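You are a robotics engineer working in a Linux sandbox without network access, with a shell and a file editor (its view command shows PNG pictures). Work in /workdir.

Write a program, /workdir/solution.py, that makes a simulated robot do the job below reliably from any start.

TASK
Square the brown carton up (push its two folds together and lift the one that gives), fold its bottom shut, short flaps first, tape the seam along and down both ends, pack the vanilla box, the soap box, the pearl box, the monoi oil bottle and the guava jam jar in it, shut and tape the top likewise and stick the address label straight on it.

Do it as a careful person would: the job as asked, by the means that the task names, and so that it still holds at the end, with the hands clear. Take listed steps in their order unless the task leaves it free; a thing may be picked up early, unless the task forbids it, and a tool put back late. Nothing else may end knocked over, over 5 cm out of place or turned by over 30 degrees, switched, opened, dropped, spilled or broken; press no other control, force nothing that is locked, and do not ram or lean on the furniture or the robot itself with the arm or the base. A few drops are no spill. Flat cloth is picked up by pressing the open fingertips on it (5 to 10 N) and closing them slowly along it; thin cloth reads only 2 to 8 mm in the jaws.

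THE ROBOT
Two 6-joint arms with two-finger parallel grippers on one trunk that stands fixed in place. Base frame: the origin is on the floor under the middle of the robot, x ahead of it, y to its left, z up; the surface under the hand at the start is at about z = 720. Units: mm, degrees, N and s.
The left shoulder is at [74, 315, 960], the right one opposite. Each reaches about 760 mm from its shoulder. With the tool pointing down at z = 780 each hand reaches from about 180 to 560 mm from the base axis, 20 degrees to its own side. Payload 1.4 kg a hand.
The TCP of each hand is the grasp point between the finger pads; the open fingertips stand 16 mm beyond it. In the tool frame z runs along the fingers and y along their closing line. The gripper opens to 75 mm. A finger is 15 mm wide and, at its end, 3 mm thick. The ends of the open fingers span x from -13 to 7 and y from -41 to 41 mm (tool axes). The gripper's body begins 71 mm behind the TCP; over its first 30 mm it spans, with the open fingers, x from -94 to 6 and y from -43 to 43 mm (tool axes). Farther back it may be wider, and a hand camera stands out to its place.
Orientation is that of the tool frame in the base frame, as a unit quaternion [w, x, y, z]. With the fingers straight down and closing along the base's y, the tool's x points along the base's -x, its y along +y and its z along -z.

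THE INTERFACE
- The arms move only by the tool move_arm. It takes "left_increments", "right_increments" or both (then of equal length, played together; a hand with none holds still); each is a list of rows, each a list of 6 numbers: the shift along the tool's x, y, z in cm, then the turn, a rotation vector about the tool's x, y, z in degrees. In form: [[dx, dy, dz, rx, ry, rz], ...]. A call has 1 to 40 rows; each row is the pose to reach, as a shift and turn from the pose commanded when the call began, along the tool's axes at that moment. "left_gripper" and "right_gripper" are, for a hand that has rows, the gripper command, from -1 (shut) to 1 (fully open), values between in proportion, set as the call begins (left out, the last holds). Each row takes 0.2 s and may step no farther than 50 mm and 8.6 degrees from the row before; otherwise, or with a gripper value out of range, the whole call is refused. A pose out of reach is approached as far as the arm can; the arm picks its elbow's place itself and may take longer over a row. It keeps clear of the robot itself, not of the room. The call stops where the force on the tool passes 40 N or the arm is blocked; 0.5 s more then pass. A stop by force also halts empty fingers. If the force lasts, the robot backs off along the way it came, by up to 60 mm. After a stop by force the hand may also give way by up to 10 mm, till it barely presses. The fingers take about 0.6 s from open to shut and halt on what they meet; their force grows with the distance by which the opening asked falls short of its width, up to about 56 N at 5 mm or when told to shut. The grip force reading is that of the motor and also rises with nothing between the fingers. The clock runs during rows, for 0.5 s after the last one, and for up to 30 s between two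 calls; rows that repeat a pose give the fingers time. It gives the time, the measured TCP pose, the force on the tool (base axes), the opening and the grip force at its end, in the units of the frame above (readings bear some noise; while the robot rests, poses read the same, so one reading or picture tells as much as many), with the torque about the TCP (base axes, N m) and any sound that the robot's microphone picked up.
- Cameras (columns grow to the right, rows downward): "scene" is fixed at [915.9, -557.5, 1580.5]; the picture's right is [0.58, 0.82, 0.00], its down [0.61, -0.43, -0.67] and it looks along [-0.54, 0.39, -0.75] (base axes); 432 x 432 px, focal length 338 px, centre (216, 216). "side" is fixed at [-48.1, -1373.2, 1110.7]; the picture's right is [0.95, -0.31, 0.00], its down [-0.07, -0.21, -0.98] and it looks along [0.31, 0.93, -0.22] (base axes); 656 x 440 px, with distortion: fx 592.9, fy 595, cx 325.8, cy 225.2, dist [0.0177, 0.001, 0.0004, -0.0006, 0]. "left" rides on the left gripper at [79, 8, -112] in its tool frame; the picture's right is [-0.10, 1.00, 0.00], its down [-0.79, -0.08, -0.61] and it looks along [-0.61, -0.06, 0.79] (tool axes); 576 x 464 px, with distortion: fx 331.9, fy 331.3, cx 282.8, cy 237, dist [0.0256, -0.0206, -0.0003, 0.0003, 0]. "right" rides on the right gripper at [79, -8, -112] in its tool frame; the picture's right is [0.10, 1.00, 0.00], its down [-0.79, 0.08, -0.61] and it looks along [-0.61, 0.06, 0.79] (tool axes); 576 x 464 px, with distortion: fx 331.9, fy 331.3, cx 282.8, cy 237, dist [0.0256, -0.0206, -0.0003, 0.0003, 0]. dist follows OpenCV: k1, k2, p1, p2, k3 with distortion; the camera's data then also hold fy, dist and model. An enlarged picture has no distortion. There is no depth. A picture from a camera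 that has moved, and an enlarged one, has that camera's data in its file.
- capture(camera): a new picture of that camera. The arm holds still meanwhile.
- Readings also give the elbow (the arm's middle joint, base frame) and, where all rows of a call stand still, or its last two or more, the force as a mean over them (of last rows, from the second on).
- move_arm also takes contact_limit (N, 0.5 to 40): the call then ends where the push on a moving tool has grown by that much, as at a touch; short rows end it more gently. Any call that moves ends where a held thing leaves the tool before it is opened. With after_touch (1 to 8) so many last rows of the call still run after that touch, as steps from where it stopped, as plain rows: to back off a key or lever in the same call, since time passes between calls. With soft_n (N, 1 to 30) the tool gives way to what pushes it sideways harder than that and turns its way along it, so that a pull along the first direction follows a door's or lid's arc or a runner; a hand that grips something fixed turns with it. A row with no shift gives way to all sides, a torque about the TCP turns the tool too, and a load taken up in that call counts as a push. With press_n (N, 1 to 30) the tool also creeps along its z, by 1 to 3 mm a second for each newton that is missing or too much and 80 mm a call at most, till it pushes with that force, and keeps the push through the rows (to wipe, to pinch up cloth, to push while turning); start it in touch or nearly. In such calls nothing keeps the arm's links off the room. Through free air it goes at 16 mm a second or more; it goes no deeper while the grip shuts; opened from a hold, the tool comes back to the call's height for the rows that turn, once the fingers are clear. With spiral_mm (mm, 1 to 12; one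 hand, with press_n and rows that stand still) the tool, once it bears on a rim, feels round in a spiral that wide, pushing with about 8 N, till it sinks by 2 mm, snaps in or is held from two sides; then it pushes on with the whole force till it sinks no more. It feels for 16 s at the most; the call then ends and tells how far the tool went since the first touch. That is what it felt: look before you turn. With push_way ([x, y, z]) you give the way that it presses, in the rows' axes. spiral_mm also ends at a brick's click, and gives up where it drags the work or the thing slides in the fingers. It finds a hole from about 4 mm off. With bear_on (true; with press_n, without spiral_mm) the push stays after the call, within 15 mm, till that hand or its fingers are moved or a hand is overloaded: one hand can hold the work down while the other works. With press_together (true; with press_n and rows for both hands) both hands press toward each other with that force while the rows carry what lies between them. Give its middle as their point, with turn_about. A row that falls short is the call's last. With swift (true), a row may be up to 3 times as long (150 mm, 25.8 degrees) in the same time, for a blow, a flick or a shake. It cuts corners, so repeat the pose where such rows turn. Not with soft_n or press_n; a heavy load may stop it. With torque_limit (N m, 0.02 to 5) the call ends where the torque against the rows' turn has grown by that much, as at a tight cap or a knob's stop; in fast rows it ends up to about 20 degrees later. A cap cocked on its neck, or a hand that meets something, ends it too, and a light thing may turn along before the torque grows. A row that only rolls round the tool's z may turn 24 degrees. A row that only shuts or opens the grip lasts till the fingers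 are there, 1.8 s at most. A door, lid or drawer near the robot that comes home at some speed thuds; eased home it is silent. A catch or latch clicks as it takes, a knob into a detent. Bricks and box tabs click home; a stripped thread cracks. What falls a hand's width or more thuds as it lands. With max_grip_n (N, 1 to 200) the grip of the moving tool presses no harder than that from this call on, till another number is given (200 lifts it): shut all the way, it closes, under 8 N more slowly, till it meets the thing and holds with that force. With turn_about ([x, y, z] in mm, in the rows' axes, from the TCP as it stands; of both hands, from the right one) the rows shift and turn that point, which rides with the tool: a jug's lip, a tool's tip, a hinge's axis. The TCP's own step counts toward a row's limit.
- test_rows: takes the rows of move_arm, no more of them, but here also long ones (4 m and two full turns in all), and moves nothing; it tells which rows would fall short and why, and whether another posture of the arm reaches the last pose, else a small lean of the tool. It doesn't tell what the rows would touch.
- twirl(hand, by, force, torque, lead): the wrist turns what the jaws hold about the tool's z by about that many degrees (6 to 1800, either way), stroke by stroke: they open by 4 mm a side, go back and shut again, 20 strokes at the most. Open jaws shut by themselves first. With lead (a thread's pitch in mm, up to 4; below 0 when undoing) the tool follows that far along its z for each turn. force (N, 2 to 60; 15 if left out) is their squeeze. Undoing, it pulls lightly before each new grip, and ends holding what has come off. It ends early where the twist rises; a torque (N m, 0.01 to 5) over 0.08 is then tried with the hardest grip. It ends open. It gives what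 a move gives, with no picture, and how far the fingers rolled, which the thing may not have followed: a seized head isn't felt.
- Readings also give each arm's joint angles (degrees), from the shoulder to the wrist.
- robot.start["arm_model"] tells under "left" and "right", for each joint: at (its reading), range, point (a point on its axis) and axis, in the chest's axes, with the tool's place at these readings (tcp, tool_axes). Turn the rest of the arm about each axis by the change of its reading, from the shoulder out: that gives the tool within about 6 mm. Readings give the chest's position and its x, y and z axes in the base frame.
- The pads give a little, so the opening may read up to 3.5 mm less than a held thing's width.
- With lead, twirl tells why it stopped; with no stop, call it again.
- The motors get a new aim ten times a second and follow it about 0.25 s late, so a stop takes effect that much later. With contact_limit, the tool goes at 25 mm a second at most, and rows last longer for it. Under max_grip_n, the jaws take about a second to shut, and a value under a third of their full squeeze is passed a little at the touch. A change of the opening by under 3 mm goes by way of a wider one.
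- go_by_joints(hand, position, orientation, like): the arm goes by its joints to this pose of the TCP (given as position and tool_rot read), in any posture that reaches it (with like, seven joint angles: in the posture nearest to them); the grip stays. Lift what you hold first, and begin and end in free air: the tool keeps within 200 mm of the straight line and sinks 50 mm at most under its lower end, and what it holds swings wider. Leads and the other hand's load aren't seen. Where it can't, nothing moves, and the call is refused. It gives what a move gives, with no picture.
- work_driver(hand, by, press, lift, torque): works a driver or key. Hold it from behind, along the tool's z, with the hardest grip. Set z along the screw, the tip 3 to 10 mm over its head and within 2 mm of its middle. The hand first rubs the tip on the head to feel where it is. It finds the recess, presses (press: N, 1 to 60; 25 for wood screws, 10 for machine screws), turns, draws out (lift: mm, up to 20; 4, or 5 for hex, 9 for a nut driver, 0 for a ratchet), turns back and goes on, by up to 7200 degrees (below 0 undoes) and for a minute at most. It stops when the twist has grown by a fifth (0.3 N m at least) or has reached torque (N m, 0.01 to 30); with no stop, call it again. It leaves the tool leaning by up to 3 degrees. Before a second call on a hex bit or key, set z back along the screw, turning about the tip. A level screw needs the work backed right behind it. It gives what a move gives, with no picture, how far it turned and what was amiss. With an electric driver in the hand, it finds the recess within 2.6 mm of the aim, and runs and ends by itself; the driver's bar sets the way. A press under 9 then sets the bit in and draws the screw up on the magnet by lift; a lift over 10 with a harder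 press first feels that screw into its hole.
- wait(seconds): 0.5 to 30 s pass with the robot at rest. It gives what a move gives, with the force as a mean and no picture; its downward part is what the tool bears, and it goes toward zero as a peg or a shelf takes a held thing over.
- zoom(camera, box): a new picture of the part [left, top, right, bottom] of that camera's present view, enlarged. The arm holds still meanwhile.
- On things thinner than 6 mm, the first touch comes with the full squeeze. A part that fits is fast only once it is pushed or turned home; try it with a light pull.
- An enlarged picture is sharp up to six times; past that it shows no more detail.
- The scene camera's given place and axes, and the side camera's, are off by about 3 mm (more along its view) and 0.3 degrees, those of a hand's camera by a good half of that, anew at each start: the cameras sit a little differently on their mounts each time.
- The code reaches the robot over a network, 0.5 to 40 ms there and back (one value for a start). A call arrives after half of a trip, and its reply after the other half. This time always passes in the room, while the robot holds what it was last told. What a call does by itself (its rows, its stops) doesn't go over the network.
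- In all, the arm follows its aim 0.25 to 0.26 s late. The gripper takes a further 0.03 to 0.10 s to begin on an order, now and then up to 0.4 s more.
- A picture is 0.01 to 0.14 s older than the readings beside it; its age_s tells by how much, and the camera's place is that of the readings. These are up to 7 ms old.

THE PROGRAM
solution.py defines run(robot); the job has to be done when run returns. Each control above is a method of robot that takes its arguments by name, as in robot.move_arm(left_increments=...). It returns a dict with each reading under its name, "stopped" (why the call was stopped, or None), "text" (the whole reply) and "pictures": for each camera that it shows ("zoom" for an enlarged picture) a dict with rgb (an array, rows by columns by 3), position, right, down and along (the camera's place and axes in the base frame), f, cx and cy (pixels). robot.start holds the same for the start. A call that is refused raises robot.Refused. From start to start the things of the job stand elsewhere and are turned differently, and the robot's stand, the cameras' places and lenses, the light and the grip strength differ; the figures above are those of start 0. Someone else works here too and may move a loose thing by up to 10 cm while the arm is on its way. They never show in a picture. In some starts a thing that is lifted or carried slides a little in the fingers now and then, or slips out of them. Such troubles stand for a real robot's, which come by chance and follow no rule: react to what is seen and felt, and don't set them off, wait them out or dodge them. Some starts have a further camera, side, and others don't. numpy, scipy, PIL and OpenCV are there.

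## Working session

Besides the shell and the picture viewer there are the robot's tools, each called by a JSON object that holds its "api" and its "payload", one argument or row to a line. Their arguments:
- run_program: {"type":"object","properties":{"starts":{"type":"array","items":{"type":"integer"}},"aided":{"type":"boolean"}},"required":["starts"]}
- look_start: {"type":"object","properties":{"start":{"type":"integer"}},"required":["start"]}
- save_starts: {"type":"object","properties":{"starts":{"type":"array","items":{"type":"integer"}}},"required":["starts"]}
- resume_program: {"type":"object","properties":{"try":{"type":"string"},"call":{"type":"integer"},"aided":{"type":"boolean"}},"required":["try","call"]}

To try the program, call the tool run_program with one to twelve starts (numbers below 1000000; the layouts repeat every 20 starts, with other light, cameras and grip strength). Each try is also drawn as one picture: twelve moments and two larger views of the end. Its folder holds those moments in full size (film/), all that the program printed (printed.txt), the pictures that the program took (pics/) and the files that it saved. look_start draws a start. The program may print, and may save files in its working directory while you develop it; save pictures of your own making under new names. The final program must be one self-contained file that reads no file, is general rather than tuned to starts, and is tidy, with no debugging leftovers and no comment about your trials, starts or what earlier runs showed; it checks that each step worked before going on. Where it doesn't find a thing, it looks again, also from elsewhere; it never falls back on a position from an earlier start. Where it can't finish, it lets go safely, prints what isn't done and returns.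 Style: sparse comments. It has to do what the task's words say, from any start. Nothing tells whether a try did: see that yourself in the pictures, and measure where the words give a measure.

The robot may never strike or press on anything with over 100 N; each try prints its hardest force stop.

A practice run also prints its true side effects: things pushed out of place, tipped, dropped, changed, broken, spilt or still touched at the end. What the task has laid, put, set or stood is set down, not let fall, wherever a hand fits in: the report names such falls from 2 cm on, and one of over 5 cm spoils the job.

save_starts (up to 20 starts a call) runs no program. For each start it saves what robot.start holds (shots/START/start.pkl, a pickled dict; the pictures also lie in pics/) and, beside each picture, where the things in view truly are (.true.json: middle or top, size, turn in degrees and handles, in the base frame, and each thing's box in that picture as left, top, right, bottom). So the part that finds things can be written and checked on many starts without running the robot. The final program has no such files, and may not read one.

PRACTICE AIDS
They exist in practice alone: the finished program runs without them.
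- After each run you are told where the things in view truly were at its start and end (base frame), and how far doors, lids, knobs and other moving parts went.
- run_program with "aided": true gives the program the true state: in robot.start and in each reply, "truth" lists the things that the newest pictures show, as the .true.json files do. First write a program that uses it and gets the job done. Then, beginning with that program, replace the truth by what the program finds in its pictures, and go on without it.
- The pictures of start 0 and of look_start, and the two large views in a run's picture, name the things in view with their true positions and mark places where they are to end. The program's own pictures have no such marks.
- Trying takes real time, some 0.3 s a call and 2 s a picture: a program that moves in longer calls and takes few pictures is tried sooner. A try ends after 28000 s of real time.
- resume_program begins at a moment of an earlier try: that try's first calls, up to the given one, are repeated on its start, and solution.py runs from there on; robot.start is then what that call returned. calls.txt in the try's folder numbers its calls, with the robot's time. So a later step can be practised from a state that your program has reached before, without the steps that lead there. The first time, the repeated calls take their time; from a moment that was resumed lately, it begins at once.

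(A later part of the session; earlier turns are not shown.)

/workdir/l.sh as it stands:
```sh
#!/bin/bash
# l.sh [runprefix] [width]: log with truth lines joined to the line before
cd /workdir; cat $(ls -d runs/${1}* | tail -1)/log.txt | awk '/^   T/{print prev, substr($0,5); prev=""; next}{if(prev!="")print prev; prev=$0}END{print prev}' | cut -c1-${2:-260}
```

{"api": "run_program", "payload": {
  "starts": [1,2,3,5,6,7,8,10,11,12],
  "aided": true
}}

```text
start 1: the program ran to its end; ended at 300 s after 143 calls; force stops 0; side effects: none; picture: runs/060_start1/film.png
truly, at the start (base frame, mm): brown carton middle [355.0, -15.0, 722.0], turned -90.0 degrees; vanilla box middle [448.0, -581.0, 733.0], turned 2.0 degrees; brown carton inside top [305.0, -15.0, 808.0], turned -90.0 degrees; soap box middle [385.0, 188.0, 734.0], turned 98.0 degrees; pearl box middle [334.0, 296.0, 737.0], turned 106.0 degrees; monoi oil bottle middle [276.0, 212.0, 759.0], turned -108.0 degrees; guava jam jar middle [409.0, 378.0, 753.0], turned -61.0 degrees; address label middle [515.0, 245.0, 795.0], turned -90.0 degrees; brown carton left bottom flap middle [260.0, 20.0, 729.0], turned to 0.0 degrees (shut 90.0, open 0.0); brown carton front bottom flap middle [256.0, -15.0, 722.0], turned to 0.0 degrees (shut 90.0, open 0.0); brown carton left wall middle [355.0, 20.0, 729.0], turned to 2.0 degrees (shut 90.0, open 0.0); brown carton back bottom flap middle [256.0, -185.0, 732.0], turned to 0.0 degrees (shut 90.0, open 0.0); brown carton back wall middle [355.0, -185.0, 732.0], turned to 178.0 degrees (shut 90.0, open 0.0); brown carton right bottom flap middle [260.0, -220.0, 725.0], turned to -0.0 degrees (shut 90.0, open 0.0); brown carton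 left top flap middle [450.0, 20.0, 729.0], turned to 0.0 degrees (shut 90.0, open 0.0); brown carton front top flap middle [454.0, -15.0, 722.0], turned to 0.0 degrees (shut 90.0, open 0.0)
truly, at the end (base frame, mm): brown carton middle [299.0, -7.0, 861.0], turned -80.0 degrees; vanilla box middle [448.0, -581.0, 733.0], turned 2.0 degrees; brown carton inside top [384.0, 8.0, 911.0], turned -80.0 degrees; soap box middle [385.0, 188.0, 734.0], turned 98.0 degrees; pearl box middle [334.0, 296.0, 737.0], turned 106.0 degrees; monoi oil bottle middle [276.0, 212.0, 759.0], turned -108.0 degrees; guava jam jar middle [409.0, 378.0, 753.0], turned -61.0 degrees; address label middle [515.0, 245.0, 795.0], turned -90.0 degrees; brown carton left bottom flap middle [369.0, 83.0, 913.0], turned to 89.7 degrees (shut 90.0, open 0.0); brown carton right bottom flap middle [400.0, -72.0, 913.0], turned to 90.5 degrees (shut 90.0, open 0.0); brown carton left wall middle [363.0, 125.0, 861.0], turned to 88.1 degrees (shut 90.0, open 0.0); brown carton right wall middle [407.0, -114.0, 861.0], turned to 88.1 degrees (shut 90.0, open 0.0); brown carton front bottom flap middle [299.0, -7.0, 960.0], turned to 0.0 degrees (shut 90.0, open 0.0); brown carton back bottom flap middle [471.0, 18.0, 960.0], turned to 0.0 degrees (shut 90.0, open 0.0); brown carton back wall middle [471.0, 19.0, 861.0], turned to 91.9 degrees (shut 90.0, open 0.0); brown carton left top flap middle [363.0, 125.0, 767.0], turned to -0.0 degrees (shut 90.0, open 0.0)
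truly, parts that move: brown carton left bottom flap turns from 90 (shut) to 0 (open) degrees: 0 at the start, 0 to 147.1 on the way, 89.7 at the end; brown carton front bottom flap turns from 90 (shut) to 0 (open) degrees: 0 at the start, 0 to 0.1 on the way, 0 at the end; brown carton left wall turns from 90 (shut) to 0 (open) degrees: 2 at the start, 2 to 94.4 on the way, 88.1 at the end; brown carton back bottom flap turns from 90 (shut) to 0 (open) degrees: 0 at the start, 0 to 0 on the way, 0 at the end; brown carton back wall turns from 90 (shut) to 0 (open) degrees: 178 at the start, 45 to 178 on the way, 91.9 at the end; brown carton right bottom flap turns from 90 (shut) to 0 (open) degrees: -0 at the start, -0 to 148.3 on the way, 90.5 at the end; brown carton left top flap turns from 90 (shut) to 0 (open) degrees: 0 at the start, 0 to 0 on the way, -0 at the end; brown carton front top flap turns from 90 (shut) to 0 (open) degrees: 0 at the start, 0 to 0.6 on the way, 0.6 at the end

start 2: the program ran to its end; ended at 286 s after 134 calls; force stops 0; side effects: none; picture: runs/060_start2/film.png
truly, at the start (base frame, mm): brown carton middle [361.0, 122.0, 722.0], turned -76.0 degrees; vanilla box middle [586.0, -456.0, 733.0], turned -177.0 degrees; brown carton inside top [312.0, 110.0, 808.0], turned -76.0 degrees; soap box middle [335.0, 559.0, 734.0], turned 159.0 degrees; pearl box middle [273.0, 361.0, 737.0], turned 83.0 degrees; monoi oil bottle middle [260.0, 434.0, 759.0], turned 38.0 degrees; guava jam jar middle [436.0, 321.0, 753.0], turned -180.0 degrees; address label middle [533.0, 423.0, 795.0], turned -99.0 degrees; brown carton back bottom flap middle [305.0, -67.0, 732.0], turned to 0.0 degrees (shut 90.0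, open 0.0); brown carton front bottom flap middle [265.0, 98.0, 722.0], turned to 0.0 degrees (shut 90.0, open 0.0); brown carton back wall middle [401.0, -43.0, 732.0], turned to 178.0 degrees (shut 90.0, open 0.0); brown carton left bottom flap middle [260.0, 133.0, 729.0], turned to 0.0 degrees (shut 90.0, open 0.0); brown carton left wall middle [352.0, 156.0, 729.0], turned to 2.0 degrees (shut 90.0, open 0.0); brown carton back top flap middle [497.0, -19.0, 732.0], turned to 0.0 degrees (shut 90.0, open 0.0); brown carton front top flap middle [457.0, 146.0, 722.0], turned to 0.0 degrees (shut 90.0, open 0.0); brown carton left top flap middle [444.0, 179.0, 729.0], turned to 0.0 degrees (shut 90.0, open 0.0)
truly, at the end (base frame, mm): brown carton middle [293.0, 25.0, 861.0], turned -88.0 degrees; vanilla box middle [586.0, -456.0, 733.0], turned -177.0 degrees; brown carton inside top [380.0, 28.0, 911.0], turned -88.0 degrees; soap box middle [335.0, 559.0, 734.0], turned 159.0 degrees; pearl box middle [273.0, 361.0, 737.0], turned 83.0 degrees; monoi oil bottle middle [260.0, 434.0, 759.0], turned 38.0 degrees; guava jam jar middle [436.0, 321.0, 753.0], turned -180.0 degrees; address label middle [533.0, 423.0, 795.0], turned -99.0 degrees; brown carton right bottom flap middle [384.0, -54.0, 913.0], turned to 91.0 degrees (shut 90.0, open 0.0); brown carton left bottom flap middle [376.0, 104.0, 912.0], turned to 91.0 degrees (shut 90.0, open 0.0); brown carton right wall middle [384.0, -97.0, 861.0], turned to 87.7 degrees (shut 90.0, open 0.0); brown carton left wall middle [376.0, 147.0, 861.0], turned to 87.7 degrees (shut 90.0, open 0.0); brown carton front bottom flap middle [293.0, 25.0, 960.0], turned to 0.1 degrees (shut 90.0, open 0.0);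 brown carton back bottom flap middle [467.0, 25.0, 960.0], turned to 0.0 degrees (shut 90.0, open 0.0); brown carton back wall middle [467.0, 25.0, 861.0], turned to 92.3 degrees (shut 90.0, open 0.0); brown carton right top flap middle [384.0, -97.0, 767.0], turned to 0.0 degrees (shut 90.0, open 0.0)
truly, parts that move: brown carton back bottom flap turns from 90 (shut) to 0 (open) degrees: 0 at the start, 0 to 0.1 on the way, 0 at the end; brown carton front bottom flap turns from 90 (shut) to 0 (open) degrees: 0 at the start, 0 to 0.1 on the way, 0.1 at the end; brown carton back wall turns from 90 (shut) to 0 (open) degrees: 178 at the start, 45 to 178 on the way, 92.3 at the end; brown carton left bottom flap turns from 90 (shut) to 0 (open) degrees: 0 at the start, 0 to 149.1 on the way, 91 at the end; brown carton left wall turns from 90 (shut) to 0 (open) degrees: 2 at the start, 2 to 135 on the way, 87.7 at the end; brown carton back top flap turns from 90 (shut) to 0 (open) degrees: 0 at the start, 0 to 0.1 on the way, 0.1 at the end; brown carton front top flap turns from 90 (shut) to 0 (open) degrees: 0 at the start, 0 to 0.1 on the way, 0.1 at the end; brown carton left top flap turns from 90 (shut) to 0 (open) degrees: 0 at the start, 0 to 0 on the way, -0 at the end

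start 3: the program ran to its end; ended at 250 s after 127 calls; force stops 0; side effects: none; picture: runs/060_start3/film.png
truly, at the start (base frame, mm): brown carton middle [491.0, 6.0, 722.0], turned -87.0 degrees; vanilla box middle [696.0, -559.0, 733.0], turned -4.0 degrees; brown carton inside top [442.0, 4.0, 808.0], turned -87.0 degrees; soap box middle [597.0, 310.0, 734.0], turned 3.0 degrees; pearl box middle [504.0, 431.0, 737.0], turned -10.0 degrees; monoi oil bottle middle [561.0, 198.0, 759.0], turned -173.0 degrees; guava jam jar middle [427.0, 403.0, 753.0], turned -156.0 degrees; address label middle [700.0, 337.0, 795.0], turned -106.0 degrees; brown carton front bottom flap middle [393.0, 2.0, 722.0], turned to 0.0 degrees (shut 90.0, open 0.0); brown carton left bottom flap middle [395.0, 37.0, 729.0], turned to 0.0 degrees (shut 90.0, open 0.0); brown carton back bottom flap middle [400.0, -168.0, 732.0], turned to 0.0 degrees (shut 90.0, open 0.0); brown carton right bottom flap middle [406.0, -203.0, 725.0], turned to -0.0 degrees (shut 90.0, open 0.0); brown carton left wall middle [490.0, 41.0, 729.0], turned to 2.0 degrees (shut 90.0, open 0.0); brown carton back wall middle [499.0, -163.0, 732.0], turned to 178.0 degrees (shut 90.0, open 0.0); brown carton right wall middle [500.0, -199.0, 725.0], turned to 2.0 degrees (shut 90.0, open 0.0); brown carton left top flap middle [585.0, 46.0, 729.0], turned to 0.0 degrees (shut 90.0, open 0.0)
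truly, at the end (base frame, mm): brown carton middle [401.0, 9.0, 861.0], turned -67.0 degrees; vanilla box middle [696.0, -559.0, 733.0], turned -4.0 degrees; brown carton inside top [481.0, 43.0, 911.0], turned -67.0 degrees; soap box middle [597.0, 310.0, 734.0], turned 3.0 degrees; pearl box middle [504.0, 431.0, 737.0], turned -10.0 degrees; monoi oil bottle middle [561.0, 198.0, 759.0], turned -173.0 degrees; guava jam jar middle [427.0, 403.0, 753.0], turned -156.0 degrees; address label middle [700.0, 337.0, 795.0], turned -106.0 degrees; brown carton left bottom flap middle [441.0, 116.0, 956.0], turned to -0.0 degrees (shut 90.0, open 0.0); brown carton left wall middle [441.0, 116.0, 861.0], turned to 63.0 degrees (shut 90.0, open 0.0)
truly, parts that move: brown carton front bottom flap turns from 90 (shut) to 0 (open) degrees: 0 at the start, 0 to 0.1 on the way, 0.1 at the end; brown carton left bottom flap turns from 90 (shut) to 0 (open) degrees: 0 at the start, 0 to 0 on the way, -0 at the end; brown carton back bottom flap turns from 90 (shut) to 0 (open) degrees: 0 at the start, 0 to 0 on the way, 0 at the end; brown carton right bottom flap turns from 90 (shut) to 0 (open) degrees: -0 at the start, -0 to 1.1 on the way, 1.1 at the end; brown carton left wall turns from 90 (shut) to 0 (open) degrees: 2 at the start, 2 to 93.5 on the way, 63 at the end; brown carton back wall turns from 90 (shut) to 0 (open) degrees: 178 at the start, 45 to 178 on the way, 117 at the end; brown carton right wall turns from 90 (shut) to 0 (open) degrees: 2 at the start, 2 to 135 on the way, 63 at the end; brown carton left top flap turns from 90 (shut) to 0 (open) degrees: 0 at the start, 0 to 0 on the way, -0 at the end
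    r = old(self, *a, **k); after(self, r, a, k); return r
  File "solution.py", line 1259, in see_carton
    raise Trouble("the carton is not to be found")
sol.Trouble: the carton is not to be found

start 5: the program ran to its end; ended at 299 s after 135 calls; force stops 0; side effects: none; picture: runs/060_start5/film.png
truly, at the start (base frame, mm): brown carton middle [425.0, 64.0, 722.0], turned -89.0 degrees; vanilla box middle [309.0, -573.0, 733.0], turned 1.0 degrees; brown carton inside top [375.0, 64.0, 808.0], turned -89.0 degrees; soap box middle [406.0, 448.0, 734.0], turned -144.0 degrees; pearl box middle [390.0, 292.0, 737.0], turned 131.0 degrees; monoi oil bottle middle [308.0, 315.0, 759.0], turned -168.0 degrees; guava jam jar middle [274.0, 398.0, 753.0], turned -116.0 degrees; address label middle [532.0, 364.0, 795.0], turned -91.0 degrees; brown carton back bottom flap middle [328.0, -107.0, 732.0], turned to 0.0 degrees (shut 90.0, open 0.0); brown carton front bottom flap middle [326.0, 63.0, 722.0], turned to 0.0 degrees (shut 90.0, open 0.0); brown carton right bottom flap middle [332.0, -142.0, 725.0], turned to -0.0 degrees (shut 90.0, open 0.0); brown carton left bottom flap middle [330.0, 98.0, 729.0], turned to 0.0 degrees (shut 90.0, open 0.0); brown carton back wall middle [427.0, -106.0, 732.0], turned to 178.0 degrees (shut 90.0, open 0.0); brown carton right wall middle [427.0, -141.0, 725.0], turned to 2.0 degrees (shut 90.0, open 0.0); brown carton left wall middle [425.0, 99.0, 729.0], turned to 2.0 degrees (shut 90.0, open 0.0); brown carton back top flap middle [526.0, -105.0, 732.0], turned to 0.0 degrees (shut 90.0, open 0.0)
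truly, at the end (base frame, mm): brown carton middle [309.0, 5.0, 861.0], turned -90.0 degrees; vanilla box middle [309.0, -573.0, 733.0], turned 1.0 degrees; brown carton inside top [396.0, 5.0, 911.0], turned -90.0 degrees; soap box middle [406.0, 448.0, 734.0], turned -144.0 degrees; pearl box middle [390.0, 292.0, 737.0], turned 131.0 degrees; monoi oil bottle middle [308.0, 315.0, 759.0], turned -168.0 degrees; guava jam jar middle [274.0, 398.0, 753.0], turned -116.0 degrees; address label middle [532.0, 364.0, 795.0], turned -91.0 degrees; brown carton right bottom flap middle [397.0, -76.0, 913.0], turned to 90.4 degrees (shut 90.0, open 0.0); brown carton left bottom flap middle [395.0, 82.0, 913.0], turned to 90.0 degrees (shut 90.0, open 0.0); brown carton right wall middle [397.0, -119.0, 861.0], turned to 88.6 degrees (shut 90.0, open 0.0); brown carton left wall middle [396.0, 125.0, 861.0], turned to 88.6 degrees (shut 90.0, open 0.0); brown carton front bottom flap middle [309.0, 5.0, 960.0], turned to 0.0 degrees (shut 90.0, open 0.0); brown carton back bottom flap middle [483.0, 1.0, 960.0], turned to 0.0 degrees (shut 90.0, open 0.0); brown carton back wall middle [483.0, 1.0, 861.0], turned to 91.4 degrees (shut 90.0, open 0.0); brown carton right top flap middle [396.0, -119.0, 767.0], turned to 0.0 degrees (shut 90.0, open 0.0)
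truly, parts that move: brown carton back bottom flap turns from 90 (shut) to 0 (open) degrees: 0 at the start, 0 to 0 on the way, 0 at the end; brown carton front bottom flap turns from 90 (shut) to 0 (open) degrees: 0 at the start, 0 to 0 on the way, 0 at the end; brown carton right bottom flap turns from 90 (shut) to 0 (open) degrees: -0 at the start, -0 to 148.1 on the way, 90.4 at the end; brown carton left bottom flap turns from 90 (shut) to 0 (open) degrees: 0 at the start, 0 to 147.5 on the way, 90 at the end; brown carton back wall turns from 90 (shut) to 0 (open) degrees: 178 at the start, 45 to 178 on the way, 91.4 at the end; brown carton right wall turns from 90 (shut) to 0 (open) degrees: 2 at the start, 2 to 135 on the way, 88.6 at the end; brown carton left wall turns from 90 (shut) to 0 (open) degrees: 2 at the start, 2 to 94.1 on the way, 88.6 at the end; brown carton back top flap turns from 90 (shut) to 0 (open) degrees: 0 at the start, 0 to 0.3 on the way, 0.3 at the end

start 6: the program ran to its end; ended at 302 s after 148 calls; force stops 0; side effects: none; picture: runs/060_start6/film.png
truly, at the start (base frame, mm): brown carton middle [456.0, 64.0, 722.0], turned -88.0 degrees; vanilla box middle [457.0, -503.0, 733.0], turned -61.0 degrees; brown carton inside top [407.0, 62.0, 808.0], turned -88.0 degrees; soap box middle [443.0, 496.0, 734.0], turned 4.0 degrees; pearl box middle [569.0, 336.0, 737.0], turned 176.0 degrees; monoi oil bottle middle [448.0, 268.0, 759.0], turned 7.0 degrees; guava jam jar middle [355.0, 304.0, 753.0], turned -82.0 degrees; address label middle [668.0, 336.0, 795.0], turned -94.0 degrees; brown carton back bottom flap middle [363.0, -109.0, 732.0], turned to 0.0 degrees (shut 90.0, open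 0.0); brown carton front bottom flap middle [358.0, 61.0, 722.0], turned to 0.0 degrees (shut 90.0, open 0.0); brown carton left bottom flap middle [360.0, 96.0, 729.0], turned to 0.0 degrees (shut 90.0, open 0.0); brown carton right bottom flap middle [368.0, -144.0, 725.0], turned to -0.0 degrees (shut 90.0, open 0.0); brown carton back wall middle [462.0, -106.0, 732.0], turned to 178.0 degrees (shut 90.0, open 0.0); brown carton left wall middle [455.0, 99.0, 729.0], turned to 2.0 degrees (shut 90.0, open 0.0); brown carton right wall middle [463.0, -141.0, 725.0], turned to 2.0 degrees (shut 90.0, open 0.0); brown carton back top flap middle [561.0, -103.0, 732.0], turned to 0.0 degrees (shut 90.0, open 0.0)
truly, at the end (base frame, mm): brown carton middle [297.0, 7.0, 861.0], turned -91.0 degrees; vanilla box middle [457.0, -503.0, 733.0], turned -61.0 degrees; brown carton inside top [383.0, 5.0, 911.0], turned -91.0 degrees; soap box middle [443.0, 496.0, 734.0], turned 4.0 degrees; pearl box middle [569.0, 336.0, 737.0], turned 176.0 degrees; monoi oil bottle middle [448.0, 268.0, 759.0], turned 7.0 degrees; guava jam jar middle [355.0, 304.0, 753.0], turned -82.0 degrees; address label middle [668.0, 336.0, 795.0], turned -94.0 degrees; brown carton left bottom flap middle [385.0, 84.0, 913.0], turned to 90.4 degrees (shut 90.0, open 0.0); brown carton right bottom flap middle [382.0, -73.0, 914.0], turned to 89.5 degrees (shut 90.0, open 0.0); brown carton left wall middle [386.0, 127.0, 861.0], turned to 90.1 degrees (shut 90.0, open 0.0); brown carton right wall middle [381.0, -116.0, 861.0], turned to 90.1 degrees (shut 90.0, open 0.0); brown carton front bottom flap middle [297.0, 7.0, 960.0], turned to 0.4 degrees (shut 90.0, open 0.0); brown carton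 back bottom flap middle [470.0, 4.0, 960.0], turned to 0.0 degrees (shut 90.0, open 0.0); brown carton back wall middle [470.0, 4.0, 861.0], turned to 89.9 degrees (shut 90.0, open 0.0); brown carton left top flap middle [386.0, 127.0, 767.0], turned to -0.0 degrees (shut 90.0, open 0.0)
truly, parts that move: brown carton back bottom flap turns from 90 (shut) to 0 (open) degrees: 0 at the start, 0 to 0 on the way, 0 at the end; brown carton front bottom flap turns from 90 (shut) to 0 (open) degrees: 0 at the start, 0 to 0.4 on the way, 0.4 at the end; brown carton left bottom flap turns from 90 (shut) to 0 (open) degrees: 0 at the start, 0 to 148.2 on the way, 90.4 at the end; brown carton right bottom flap turns from 90 (shut) to 0 (open) degrees: -0 at the start, -0 to 146.8 on the way, 89.5 at the end; brown carton back wall turns from 90 (shut) to 0 (open) degrees: 178 at the start, 45 to 178 on the way, 89.9 at the end; brown carton left wall turns from 90 (shut) to 0 (open) degrees: 2 at the start, 2 to 93.5 on the way, 90.1 at the end; brown carton right wall turns from 90 (shut) to 0 (open) degrees: 2 at the start, 2 to 135 on the way, 90.1 at the end; brown carton back top flap turns from 90 (shut) to 0 (open) degrees: 0 at the start, 0 to 0.1 on the way, 0.1 at the end

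start 7: the program ran to its end; ended at 299 s after 145 calls; force stops 0; side effects: none; picture: runs/060_start7/film.png
truly, at the start (base frame, mm): vanilla box middle [598.0, -545.0, 733.0], turned -101.0 degrees; brown carton inside top [458.0, 107.0, 808.0], turned -86.0 degrees; soap box middle [526.0, 409.0, 734.0], turned 165.0 degrees; pearl box middle [530.0, 291.0, 737.0], turned 79.0 degrees; monoi oil bottle middle [405.0, 310.0, 759.0], turned 10.0 degrees; guava jam jar middle [408.0, 381.0, 753.0], turned -163.0 degrees; address label middle [666.0, 331.0, 795.0], turned -107.0 degrees; brown carton back bottom flap middle [420.0, -66.0, 732.0], turned to 0.0 degrees (shut 90.0, open 0.0); brown carton right bottom flap middle [426.0, -101.0, 725.0], turned to -0.0 degrees (shut 90.0, open 0.0); brown carton front bottom flap middle [409.0, 104.0, 722.0], turned to 0.0 degrees (shut 90.0, open 0.0); brown carton left bottom flap middle [411.0, 139.0, 729.0], turned to 0.0 degrees (shut 90.0, open 0.0); brown carton back wall middle [519.0, -60.0, 732.0], turned to 178.0 degrees (shut 90.0, open 0.0); brown carton right wall middle [521.0, -95.0, 725.0], turned to 2.0 degrees (shut 90.0, open 0.0); brown carton left wall middle [506.0, 145.0, 729.0], turned to 2.0 degrees (shut 90.0, open 0.0); brown carton back top flap middle [617.0, -53.0, 732.0], turned to 0.0 degrees (shut 90.0, open 0.0); brown carton right top flap middle [616.0, -89.0, 725.0], turned to -0.0 degrees (shut 90.0, open 0.0)
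truly, at the end (base frame, mm): brown carton middle [329.0, 4.0, 861.0], turned -89.0 degrees; vanilla box middle [598.0, -545.0, 733.0], turned -101.0 degrees; brown carton inside top [415.0, 6.0, 911.0], turned -89.0 degrees; soap box middle [526.0, 409.0, 734.0], turned 165.0 degrees; pearl box middle [530.0, 291.0, 737.0], turned 79.0 degrees; monoi oil bottle middle [405.0, 310.0, 759.0], turned 10.0 degrees; guava jam jar middle [408.0, 381.0, 753.0], turned -163.0 degrees; address label middle [666.0, 331.0, 795.0], turned -107.0 degrees; brown carton left bottom flap middle [413.0, 82.0, 913.0], turned to 90.0 degrees (shut 90.0, open 0.0); brown carton right bottom flap middle [418.0, -75.0, 913.0], turned to 90.9 degrees (shut 90.0, open 0.0); brown carton left wall middle [414.0, 125.0, 861.0], turned to 88.4 degrees (shut 90.0, open 0.0); brown carton right wall middle [418.0, -118.0, 861.0], turned to 88.4 degrees (shut 90.0, open 0.0); brown carton front bottom flap middle [329.0, 4.0, 960.0], turned to 0.0 degrees (shut 90.0, open 0.0); brown carton back bottom flap middle [502.0, 3.0, 960.0], turned to 0.0 degrees (shut 90.0, open 0.0); brown carton back wall middle [502.0, 3.0, 861.0], turned to 91.6 degrees (shut 90.0, open 0.0); brown carton left top flap middle [414.0, 125.0, 767.0], turned to -0.0 degrees (shut 90.0, open 0.0)
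truly, parts that move: brown carton back bottom flap turns from 90 (shut) to 0 (open) degrees: 0 at the start, 0 to 0 on the way, 0 at the end; brown carton right bottom flap turns from 90 (shut) to 0 (open) degrees: -0 at the start, -0 to 149 on the way, 90.9 at the end; brown carton front bottom flap turns from 90 (shut) to 0 (open) degrees: 0 at the start, 0 to 0.1 on the way, 0 at the end; brown carton left bottom flap turns from 90 (shut) to 0 (open) degrees: 0 at the start, 0 to 147.5 on the way, 90 at the end; brown carton back wall turns from 90 (shut) to 0 (open) degrees: 178 at the start, 45 to 178 on the way, 91.6 at the end; brown carton right wall turns from 90 (shut) to 0 (open) degrees: 2 at the start, 2 to 135 on the way, 88.4 at the end; brown carton left wall turns from 90 (shut) to 0 (open) degrees: 2 at the start, 2 to 93.2 on the way, 88.4 at the end; brown carton back top flap turns from 90 (shut) to 0 (open) degrees: 0 at the start, 0 to 0.1 on the way, 0 at the end

start 8: the program ran to its end; ended at 349 s after 157 calls; force stops 0; side effects: none; picture: runs/060_start8/film.png
truly, at the start (base frame, mm): brown carton middle [493.0, 56.0, 722.0], turned -88.0 degrees; vanilla box middle [610.0, -491.0, 733.0], turned -177.0 degrees; brown carton inside top [443.0, 54.0, 808.0], turned -88.0 degrees; soap box middle [657.0, 409.0, 734.0], turned -17.0 degrees; pearl box middle [477.0, 435.0, 737.0], turned -83.0 degrees; monoi oil bottle middle [482.0, 234.0, 759.0], turned 141.0 degrees; guava jam jar middle [554.0, 322.0, 753.0], turned 82.0 degrees; address label middle [758.0, 367.0, 795.0], turned -92.0 degrees; brown carton back bottom flap middle [401.0, -117.0, 732.0], turned to 0.0 degrees (shut 90.0, open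 0.0); brown carton front bottom flap middle [394.0, 52.0, 722.0], turned to 0.0 degrees (shut 90.0, open 0.0); brown carton left bottom flap middle [396.0, 88.0, 729.0], turned to 0.0 degrees (shut 90.0, open 0.0); brown carton back wall middle [500.0, -113.0, 732.0], turned to 178.0 degrees (shut 90.0, open 0.0); brown carton left wall middle [491.0, 92.0, 729.0], turned to 2.0 degrees (shut 90.0, open 0.0); brown carton back top flap middle [599.0, -109.0, 732.0], turned to 0.0 degrees (shut 90.0, open 0.0); brown carton front top flap middle [592.0, 61.0, 722.0], turned to 0.0 degrees (shut 90.0, open 0.0); brown carton left top flap middle [586.0, 95.0, 729.0], turned to 0.0 degrees (shut 90.0, open 0.0)
truly, at the end (base frame, mm): brown carton middle [372.0, 31.0, 861.0], turned -89.0 degrees; vanilla box middle [610.0, -491.0, 733.0], turned -177.0 degrees; brown carton inside top [458.0, 33.0, 911.0], turned -89.0 degrees; soap box middle [657.0, 409.0, 734.0], turned -17.0 degrees; pearl box middle [477.0, 435.0, 737.0], turned -83.0 degrees; monoi oil bottle middle [482.0, 234.0, 759.0], turned 141.0 degrees; guava jam jar middle [554.0, 322.0, 753.0], turned 82.0 degrees; address label middle [758.0, 367.0, 795.0], turned -92.0 degrees; brown carton right bottom flap middle [460.0, -48.0, 916.0], turned to 86.9 degrees (shut 90.0, open 0.0); brown carton left bottom flap middle [457.0, 110.0, 913.0], turned to 89.9 degrees (shut 90.0, open 0.0); brown carton left wall middle [457.0, 153.0, 861.0], turned to 88.9 degrees (shut 90.0, open 0.0); brown carton right wall middle [460.0, -91.0, 861.0], turned to 88.9 degrees (shut 90.0, open 0.0); brown carton back bottom flap middle [545.0, 31.0, 960.0], turned to 0.0 degrees (shut 90.0, open 0.0); brown carton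 front bottom flap middle [372.0, 31.0, 960.0], turned to 0.2 degrees (shut 90.0, open 0.0); brown carton back wall middle [545.0, 31.0, 861.0], turned to 91.1 degrees (shut 90.0, open 0.0); brown carton left top flap middle [457.0, 153.0, 767.0], turned to -0.0 degrees (shut 90.0, open 0.0)
truly, parts that move: brown carton back bottom flap turns from 90 (shut) to 0 (open) degrees: 0 at the start, 0 to 0 on the way, 0 at the end; brown carton front bottom flap turns from 90 (shut) to 0 (open) degrees: 0 at the start, 0 to 0.3 on the way, 0.2 at the end; brown carton left bottom flap turns from 90 (shut) to 0 (open) degrees: 0 at the start, 0 to 147.3 on the way, 89.9 at the end; brown carton back wall turns from 90 (shut) to 0 (open) degrees: 178 at the start, 45 to 178 on the way, 91.1 at the end; brown carton left wall turns from 90 (shut) to 0 (open) degrees: 2 at the start, 2 to 135 on the way, 88.9 at the end; brown carton back top flap turns from 90 (shut) to 0 (open) degrees: 0 at the start, 0 to 0.2 on the way, 0.2 at the end; brown carton front top flap turns from 90 (shut) to 0 (open) degrees: 0 at the start, 0 to 0.5 on the way, 0.5 at the end; brown carton left top flap turns from 90 (shut) to 0 (open) degrees: 0 at the start, 0 to 0 on the way, -0 at the end

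start 10: the program ran to its end; ended at 281 s after 133 calls; force stops 0; side effects: none; picture: runs/060_start10/film.png
truly, at the start (base frame, mm): brown carton middle [505.0, 35.0, 722.0], turned -90.0 degrees; vanilla box middle [536.0, -583.0, 733.0], turned 71.0 degrees; brown carton inside top [455.0, 35.0, 808.0], turned -90.0 degrees; soap box middle [494.0, 249.0, 734.0], turned 0.0 degrees; pearl box middle [551.0, 334.0, 737.0], turned 149.0 degrees; monoi oil bottle middle [359.0, 257.0, 759.0], turned -14.0 degrees; guava jam jar middle [441.0, 359.0, 753.0], turned -56.0 degrees; address label middle [665.0, 295.0, 795.0], turned -90.0 degrees; brown carton left bottom flap middle [410.0, 70.0, 729.0], turned to 0.0 degrees (shut 90.0, open 0.0); brown carton front bottom flap middle [406.0, 35.0, 722.0], turned to 0.0 degrees (shut 90.0, open 0.0); brown carton back bottom flap middle [406.0, -135.0, 732.0], turned to 0.0 degrees (shut 90.0, open 0.0); brown carton left wall middle [505.0, 70.0, 729.0], turned to 2.0 degrees (shut 90.0, open 0.0); brown carton right bottom flap middle [410.0, -170.0, 725.0], turned to -0.0 degrees (shut 90.0, open 0.0); brown carton back wall middle [505.0, -135.0, 732.0], turned to 178.0 degrees (shut 90.0, open 0.0); brown carton right wall middle [505.0, -170.0, 725.0], turned to 2.0 degrees (shut 90.0, open 0.0); brown carton left top flap middle [600.0, 70.0, 729.0], turned to 0.0 degrees (shut 90.0, open 0.0)
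truly, at the end (base frame, mm): brown carton middle [327.0, -4.0, 861.0], turned -88.0 degrees; vanilla box middle [536.0, -583.0, 733.0], turned 71.0 degrees; brown carton inside top [413.0, 0.0, 911.0], turned -88.0 degrees; soap box middle [494.0, 249.0, 734.0], turned 0.0 degrees; pearl box middle [551.0, 334.0, 737.0], turned 149.0 degrees; monoi oil bottle middle [359.0, 257.0, 759.0], turned -14.0 degrees; guava jam jar middle [441.0, 359.0, 753.0], turned -56.0 degrees; address label middle [665.0, 295.0, 795.0], turned -90.0 degrees; brown carton left bottom flap middle [409.0, 75.0, 910.0], turned to 94.5 degrees (shut 90.0, open 0.0); brown carton right bottom flap middle [418.0, -82.0, 910.0], turned to 94.4 degrees (shut 90.0, open 0.0); brown carton left wall middle [409.0, 118.0, 861.0], turned to 87.7 degrees (shut 90.0, open 0.0); brown carton right wall middle [418.0, -125.0, 861.0], turned to 87.7 degrees (shut 90.0, open 0.0); brown carton front bottom flap middle [326.0, -4.0, 960.0], turned to -1.4 degrees (shut 90.0, open 0.0); brown carton back bottom flap middle [501.0, -4.0, 960.0], turned to -1.4 degrees (shut 90.0, open 0.0); brown carton back wall middle [500.0, -4.0, 861.0], turned to 92.3 degrees (shut 90.0, open 0.0); brown carton left top flap middle [409.0, 118.0, 767.0], turned to -0.0 degrees (shut 90.0, open 0.0)
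truly, parts that move: brown carton left bottom flap turns from 90 (shut) to 0 (open) degrees: 0 at the start, 0 to 149.9 on the way, 94.5 at the end; brown carton front bottom flap turns from 90 (shut) to 0 (open) degrees: 0 at the start, -2.1 to 0.1 on the way, -1.4 at the end; brown carton back bottom flap turns from 90 (shut) to 0 (open) degrees: 0 at the start, -1.6 to 0 on the way, -1.4 at the end; brown carton left wall turns from 90 (shut) to 0 (open) degrees: 2 at the start, 2 to 93.5 on the way, 87.7 at the end; brown carton right bottom flap turns from 90 (shut) to 0 (open) degrees: -0 at the start, -0 to 147.6 on the way, 94.4 at the end; brown carton back wall turns from 90 (shut) to 0 (open) degrees: 178 at the start, 45 to 178 on the way, 92.3 at the end; brown carton right wall turns from 90 (shut) to 0 (open) degrees: 2 at the start, 2 to 135 on the way, 87.7 at the end; brown carton left top flap turns from 90 (shut) to 0 (open) degrees: 0 at the start, 0 to 0 on the way, -0 at the end

start 11: the program ran to its end; ended at 269 s after 126 calls; force stops 0; side effects: none; picture: runs/060_start11/film.png
truly, at the start (base frame, mm): brown carton middle [377.0, 29.0, 722.0], turned -94.0 degrees; vanilla box middle [484.0, -525.0, 733.0], turned -47.0 degrees; brown carton inside top [328.0, 33.0, 808.0], turned -94.0 degrees; soap box middle [467.0, 229.0, 734.0], turned -14.0 degrees; pearl box middle [506.0, 387.0, 737.0], turned -12.0 degrees; monoi oil bottle middle [431.0, 461.0, 759.0], turned 40.0 degrees; guava jam jar middle [286.0, 310.0, 753.0], turned 147.0 degrees; address label middle [602.0, 300.0, 795.0], turned -75.0 degrees; brown carton back bottom flap middle [266.0, -133.0, 732.0], turned to 0.0 degrees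 (shut 90.0, open 0.0); brown carton front bottom flap middle [279.0, 37.0, 722.0], turned to 0.0 degrees (shut 90.0, open 0.0); brown carton left bottom flap middle [285.0, 71.0, 729.0], turned to 0.0 degrees (shut 90.0, open 0.0); brown carton back wall middle [365.0, -140.0, 732.0], turned to 178.0 degrees (shut 90.0, open 0.0); brown carton left wall middle [380.0, 64.0, 729.0], turned to 2.0 degrees (shut 90.0, open 0.0); brown carton back top flap middle [463.0, -147.0, 732.0], turned to 0.0 degrees (shut 90.0, open 0.0); brown carton front top flap middle [476.0, 22.0, 722.0], turned to 0.0 degrees (shut 90.0, open 0.0); brown carton left top flap middle [475.0, 57.0, 729.0], turned to 0.0 degrees (shut 90.0, open 0.0)
truly, at the end (base frame, mm): brown carton middle [302.0, -12.0, 861.0], turned -79.0 degrees; vanilla box middle [484.0, -525.0, 733.0], turned -47.0 degrees; brown carton inside top [387.0, 5.0, 911.0], turned -79.0 degrees; soap box middle [467.0, 229.0, 734.0], turned -14.0 degrees; pearl box middle [506.0, 387.0, 737.0], turned -12.0 degrees; monoi oil bottle middle [431.0, 461.0, 759.0], turned 40.0 degrees; guava jam jar middle [286.0, 310.0, 753.0], turned 147.0 degrees; address label middle [602.0, 300.0, 795.0], turned -75.0 degrees; brown carton left bottom flap middle [371.0, 79.0, 910.0], turned to 94.8 degrees (shut 90.0, open 0.0); brown carton right bottom flap middle [405.0, -75.0, 910.0], turned to 94.8 degrees (shut 90.0, open 0.0); brown carton left wall middle [364.0, 121.0, 861.0], turned to 87.7 degrees (shut 90.0, open 0.0); brown carton right wall middle [412.0, -118.0, 861.0], turned to 87.7 degrees (shut 90.0, open 0.0); brown carton front bottom flap middle [302.0, -12.0, 960.0], turned to -0.3 degrees (shut 90.0, open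 0.0); brown carton back bottom flap middle [473.0, 16.0, 960.0], turned to 0.0 degrees (shut 90.0, open 0.0); brown carton back wall middle [473.0, 16.0, 861.0], turned to 92.3 degrees (shut 90.0, open 0.0); brown carton left top flap middle [364.0, 121.0, 767.0], turned to 0.4 degrees (shut 90.0, open 0.0)
truly, parts that move: brown carton back bottom flap turns from 90 (shut) to 0 (open) degrees: 0 at the start, 0 to 0 on the way, 0 at the end; brown carton front bottom flap turns from 90 (shut) to 0 (open) degrees: 0 at the start, -0.3 to 0 on the way, -0.3 at the end; brown carton left bottom flap turns from 90 (shut) to 0 (open) degrees: 0 at the start, 0 to 149.5 on the way, 94.8 at the end; brown carton back wall turns from 90 (shut) to 0 (open) degrees: 178 at the start, 45 to 178 on the way, 92.3 at the end; brown carton left wall turns from 90 (shut) to 0 (open) degrees: 2 at the start, 2 to 135 on the way, 87.7 at the end; brown carton back top flap turns from 90 (shut) to 0 (open) degrees: 0 at the start, 0 to 0 on the way, 0 at the end; brown carton front top flap turns from 90 (shut) to 0 (open) degrees: 0 at the start, 0 to 0.1 on the way, 0.1 at the end; brown carton left top flap turns from 90 (shut) to 0 (open) degrees: 0 at the start, 0 to 0.5 on the way, 0.4 at the end

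start 12: the program ran to its end; ended at 293 s after 134 calls; force stops 0; side effects: none; picture: runs/060_start12/film.png
truly, at the start (base frame, mm): brown carton middle [526.0, 164.0, 722.0], turned -86.0 degrees; vanilla box middle [695.0, -404.0, 733.0], turned -11.0 degrees; brown carton inside top [476.0, 161.0, 808.0], turned -86.0 degrees; soap box middle [402.0, 373.0, 734.0], turned -72.0 degrees; pearl box middle [525.0, 455.0, 737.0], turned -62.0 degrees; monoi oil bottle middle [633.0, 560.0, 759.0], turned 39.0 degrees; guava jam jar middle [458.0, 541.0, 753.0], turned 1.0 degrees; address label middle [666.0, 385.0, 795.0], turned -82.0 degrees; brown carton back bottom flap middle [438.0, -12.0, 732.0], turned to 0.0 degrees (shut 90.0, open 0.0); brown carton right bottom flap middle [445.0, -47.0, 725.0], turned to -0.0 degrees (shut 90.0, open 0.0); brown carton front bottom flap middle [427.0, 158.0, 722.0], turned to 0.0 degrees (shut 90.0, open 0.0); brown carton left bottom flap middle [429.0, 193.0, 729.0], turned to 0.0 degrees (shut 90.0, open 0.0); brown carton back wall middle [537.0, -5.0, 732.0], turned to 178.0 degrees (shut 90.0, open 0.0); brown carton left wall middle [524.0, 199.0, 729.0], turned to 2.0 degrees (shut 90.0, open 0.0); label feeder middle [692.0, 388.0, 757.0], turned -82.0 degrees; brown carton back top flap middle [636.0, 1.0, 732.0], turned to 0.0 degrees (shut 90.0, open 0.0)
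truly, at the end (base frame, mm): brown carton middle [321.0, 1.0, 861.0], turned -90.0 degrees; vanilla box middle [695.0, -404.0, 733.0], turned -11.0 degrees; brown carton inside top [408.0, 2.0, 911.0], turned -90.0 degrees; soap box middle [402.0, 373.0, 734.0], turned -72.0 degrees; pearl box middle [525.0, 455.0, 737.0], turned -62.0 degrees; monoi oil bottle middle [633.0, 560.0, 759.0], turned 39.0 degrees; guava jam jar middle [458.0, 541.0, 753.0], turned 1.0 degrees; address label middle [666.0, 385.0, 795.0], turned -82.0 degrees; brown carton right bottom flap middle [408.0, -77.0, 913.0], turned to 90.7 degrees (shut 90.0, open 0.0); brown carton left bottom flap middle [407.0, 81.0, 913.0], turned to 89.9 degrees (shut 90.0, open 0.0); brown carton right wall middle [409.0, -120.0, 861.0], turned to 90.1 degrees (shut 90.0, open 0.0); brown carton left wall middle [407.0, 124.0, 861.0], turned to 90.1 degrees (shut 90.0, open 0.0); brown carton front bottom flap middle [321.0, 1.0, 960.0], turned to 0.0 degrees (shut 90.0, open 0.0); brown carton back bottom flap middle [495.0, 3.0, 960.0], turned to 0.0 degrees (shut 90.0, open 0.0); brown carton back wall middle [495.0, 3.0, 861.0], turned to 89.9 degrees (shut 90.0, open 0.0); brown carton right top flap middle [409.0, -120.0, 767.0], turned to 0.0 degrees (shut 90.0, open 0.0)
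truly, parts that move: brown carton back bottom flap turns from 90 (shut) to 0 (open) degrees: 0 at the start, 0 to 0 on the way, 0 at the end; brown carton right bottom flap turns from 90 (shut) to 0 (open) degrees: -0 at the start, -0 to 148.7 on the way, 90.7 at the end; brown carton front bottom flap turns from 90 (shut) to 0 (open) degrees: 0 at the start, 0 to 0.1 on the way, 0 at the end; brown carton left bottom flap turns from 90 (shut) to 0 (open) degrees: 0 at the start, 0 to 147.3 on the way, 89.9 at the end; brown carton back wall turns from 90 (shut) to 0 (open) degrees: 178 at the start, 45 to 178 on the way, 89.9 at the end; brown carton left wall turns from 90 (shut) to 0 (open) degrees: 2 at the start, 2 to 93.5 on the way, 90.1 at the end; brown carton back top flap turns from 90 (shut) to 0 (open) degrees: 0 at the start, 0 to 0 on the way, 0 at the end; brown carton front top flap turns from 90 (shut) to 0 (open) degrees: 0 at the start, 0 to 0.5 on the way, 0.4 at the end
```

```bash
cd /workdir; for s in 3 8 7 1; do echo "-- $s"; ./l.sh 060_start$s 190 | awk '/== 2 stand/,/== ck/' | grep -v 'settle\|travel' | sed 's/turn_carton\/follow//' | cut -c1-130; done
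```

```text
-- 3
== 2 stand_up
  choose approach/plan ['465', '0', '10'] 20
  SAW v34 85 lying [ 496.3 -110.9    3.8] w94 0,-2,-2,0 2,0,1,1 off 1 
m90 t174  l e1,1,2 F0,1,2 r e0,0,3 F-2,0,2 
m93 t176  l e1,1,1 F-2,2,1 r e-6,0,-7 F1,-2,0 rw=92
m94 t178  l e-1,-3,2 F-1,11,1 r e-9,4,-6 F3,-10,-1 brow=496,-107,722,-87,0
m95 t179  l e-4,-3,-9 F2,7,-4 r e-5,6,-3 F0,-9,-2 brow=493,-103,768,-84,4 rw=85
m96 t181  l e-7,-6,-9 F-1,9,-4 r e-1,4,-1 F0,-9,-1 brow=466,-87,802,-81,17
m97 t182  l e-6,-6,-9 F-2,9,-3 r e-2,3,0 F4,-10,0 brow=439,-73,827,-81,32
m98 t183  l e0,-7,1 F-5,9,-1 r e1,1,1 F-2,-10,-2 brow=424,-60,848,-80,45 rw=88
m99 t184  l e2,-7,1 F-2,8,0 r e-2,1,-2 F-2,-9,-1 brow=402,-44,865,-81,59
m100 t185  l e2,-6,-1 F-6,8,-2 r e0,2,3 F-2,-9,-1 brow=391,-28,892,-79,74
m101 t186  l e2,-5,-1 F-6,7,-1 r e-2,2,4 F-1,-10,-1 brow=385,-11,920,-78,90
m102 t188  l e2,-6,-1 F-1,8,0 r e-3,2,1 F2,-9,0 brow=383,-10,880,-78,89
m103 t189  l e1,-10,1 F-2,8,1 r e-5,8,3 F2,-7,0 brow=403,13,864,-67,89 rw=60
m104 t190  l e2,-3,-2 F-1,-1,0 r e-3,1,0 F-2,1,0 brow=401,9,861,-67,90 rw=63
m105 t191  l e1,-1,-10 F2,0,-1 r e-3,2,0 F-4,1,0 
Traceback (most recent call last):
  File "solution.py", line 2378, in play
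    name(g) if callable(name) else getattr(g, name)(*args)
                                   ~~~~~~~~~~~~~~~~^^^^^^^
  File "solution.py", line 1654, in stand_up
    self.see_carton(loose=(8, 8, 4), others=[before])
    ~~~~~~~~~~~~~~~^^^^^^^^^^^^^^^^^^^^^^^^^^^^^^^^^^
  File "solution.py", line 2337, in new
    r = old(self, *a, **k); after(self, r, a, k); return r
  File "solution.py", line 1259, in see_carton
    raise Trouble("the carton is not to be found")
sol.Trouble: the carton is not to be found

-- 8
== 2 stand_up
  choose approach/plan ['464', '30', '0'] 17
  SAW v34 77 lying [496.6 -52.1   3.6] w95 1,0,0,-3 -4,-2,1,0 off 3 
m91 t185  l e1,2,1 F-1,0,2 r e0,-1,2 F-1,1,2 
m93 t187  l e1,2,-1 F-1,2,0 r e0,-2,-1 F1,-2,0 rw=90
m94 t189  l e1,-2,0 F-3,11,-1 r e-2,1,-1 F1,-11,1 
m95 t190  l e-2,-2,-7 F0,10,-2 r e-1,1,-5 F4,-10,-4 brow=493,-50,766,-86,1
m96 t191  l e-4,-3,-9 F-1,9,-2 r e0,1,-1 F0,-9,-2 brow=466,-37,799,-86,15 rw=87
m97 t193  l e-5,-4,-8 F-2,10,-3 r e1,0,-1 F1,-10,-3 brow=438,-25,824,-87,30
m98 t194  l e-4,-4,-5 F-4,9,-2 r e2,0,2 F0,-9,-2 brow=415,-12,844,-88,44 rw=89
m99 t195  l e-1,-5,-2 F-2,9,-1 r e2,-1,0 F-2,-9,-1 brow=396,2,867,-89,59 rw=91
m100 t196  l e1,-4,0 F-1,9,1 r e1,0,0 F-1,-10,0 brow=383,18,893,-90,74
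m101 t197  l e-1,-5,-1 F-2,8,-1 r e0,-1,0 F-4,-9,-1 brow=376,32,920,-90,88 rw=89
m102 t198  l e1,-4,1 F0,11,1 r e0,0,0 F0,-11,0 brow=376,33,885,-91,89
m103 t200  l e-2,-3,0 F0,9,0 r e-2,1,-2 F-3,-10,2 brow=374,33,865,-90,90
m104 t201  l e0,-2,-3 F-1,-1,0 r e2,2,-1 F-2,1,0 brow=373,31,861,-90,90
m105 t202  l e-2,-2,-7 F-3,0,-1 r e1,4,-8 F0,0,0 
  SAW v38 85/86 legs [459.8  29.   90.3] w91 3,-2,4,3 3,-2,0,2 off 100 
== ck03 call 114 t221 cpu 5 00:30:40
-- 7
== 2 stand_up
  choose approach/plan ['419', '0', '0'] 22
  SAW v39 87 lying [513.4  -8.6   4.9] w93 0,-2,-1,-2 -3,-2,1,2 off 1 
m103 t194  l e-1,2,-1 F1,0,1 r e-1,-1,-1 F-2,0,2 
m106 t197  l e2,2,1 F-4,1,0 r e0,-2,-1 F2,-1,-1 rw=89
m107 t198  l e2,-1,2 F-4,10,0 r e-4,1,0 F1,-11,-2 
m108 t200  l e-2,-2,-6 F0,10,-2 r e0,1,1 F3,-10,-3 rw=86
m109 t201  l e-3,-2,-5 F-1,9,-3 r e-2,1,0 F1,-9,-2 rw=88
m110 t202  l e0,-4,-2 F-1,8,-1 r e2,-1,-1 F0,-9,-2 
m111 t204  l e-3,-4,-4 F2,10,-1 r e1,0,1 F0,-9,-2 
m112 t205  l e-5,-3,-5 F-1,10,-2 r e1,0,8 F-1,-10,0 
m113 t206  l e-3,-4,-4 F3,9,0 r e2,-1,7 F0,-9,-1 
m114 t207  l e-2,-4,-1 F4,9,0 r e1,-1,4 F-1,-9,-1 
m115 t208  l e0,-4,4 F0,10,2 r e0,-1,2 F0,-10,-1 
m116 t210  l e-1,-2,1 F0,10,2 r e-1,0,4 F-1,-9,2 
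m117 t211  l e-2,-2,-5 F2,0,-1 r e0,0,5 F-3,1,0 
m118 t212  l e0,-2,-1 F-2,-1,-2 r e0,1,0 F-1,1,-2 
  SAW v40 87 legs [414.5  -1.9  91.1] w91 0,-3,0,0 -4,0,0,-6 off 5 brow=327,1,861,-89,90
== ck03 call 119 t212 cpu 2 00:31:00
-- 1
== 2 stand_up
  choose approach/plan ['410', '0', '0'] 25
  SAW v34 93 lying [536.5  47.8   4.6] w93 1,1,0,0 1,0,0,0 off 1 
m92 t190  l e0,0,0 F-2,0,2 r e1,-1,4 F0,-1,2 
m95 t193  l e2,2,1 F0,1,1 r e2,0,1 F-2,-1,-1 rw=91
m96 t194  l e0,0,1 F-1,11,1 r e2,4,2 F0,-10,0 
m97 t196  l e-1,-1,-3 F0,11,-2 r e-2,4,-9 F1,-11,-2 brow=531,46,764,-86,2
m98 t197  l e-2,-2,-2 F0,9,-3 r e-3,4,-7 F6,-8,0 brow=486,37,800,-86,15
m99 t198  l e-2,-2,-2 F-2,9,-2 r e1,4,-6 F6,-8,0 brow=445,28,826,-86,31
m100 t199  l e-2,-2,-2 F0,10,-2 r e1,3,-5 F4,-9,0 brow=405,20,845,-87,45
m101 t200  l e-2,-2,4 F-2,9,-1 r e2,3,-6 F4,-9,-1 brow=372,13,871,-88,59
m102 t202  l e0,-1,4 F-2,10,-1 r e2,3,-4 F3,-10,0 brow=345,6,898,-89,74
m103 t203  l e0,-1,3 F-2,8,0 r e1,3,-3 F4,-9,0 brow=325,-1,925,-90,89
m104 t204  l e1,-1,2 F1,10,1 r e2,3,1 F0,-10,2 brow=326,-2,888,-90,89
m105 t206  l e-1,-1,-1 F0,9,0 r e1,2,-1 F1,-9,1 brow=324,-2,867,-90,90
m106 t207  l e0,0,-1 F-2,-2,1 r e0,-1,-3 F-1,-2,0 brow=321,-2,861,-90,90
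m107 t207  l e0,0,-4 F-2,0,-1 r e1,1,-3 F0,0,-2 
  SAW v35 92 legs [406.    1.2  90.1] w90 -2,0,5,2 5,3,0,4 off 4 
== ck03 call 108 t207 cpu 3 00:28:57
```

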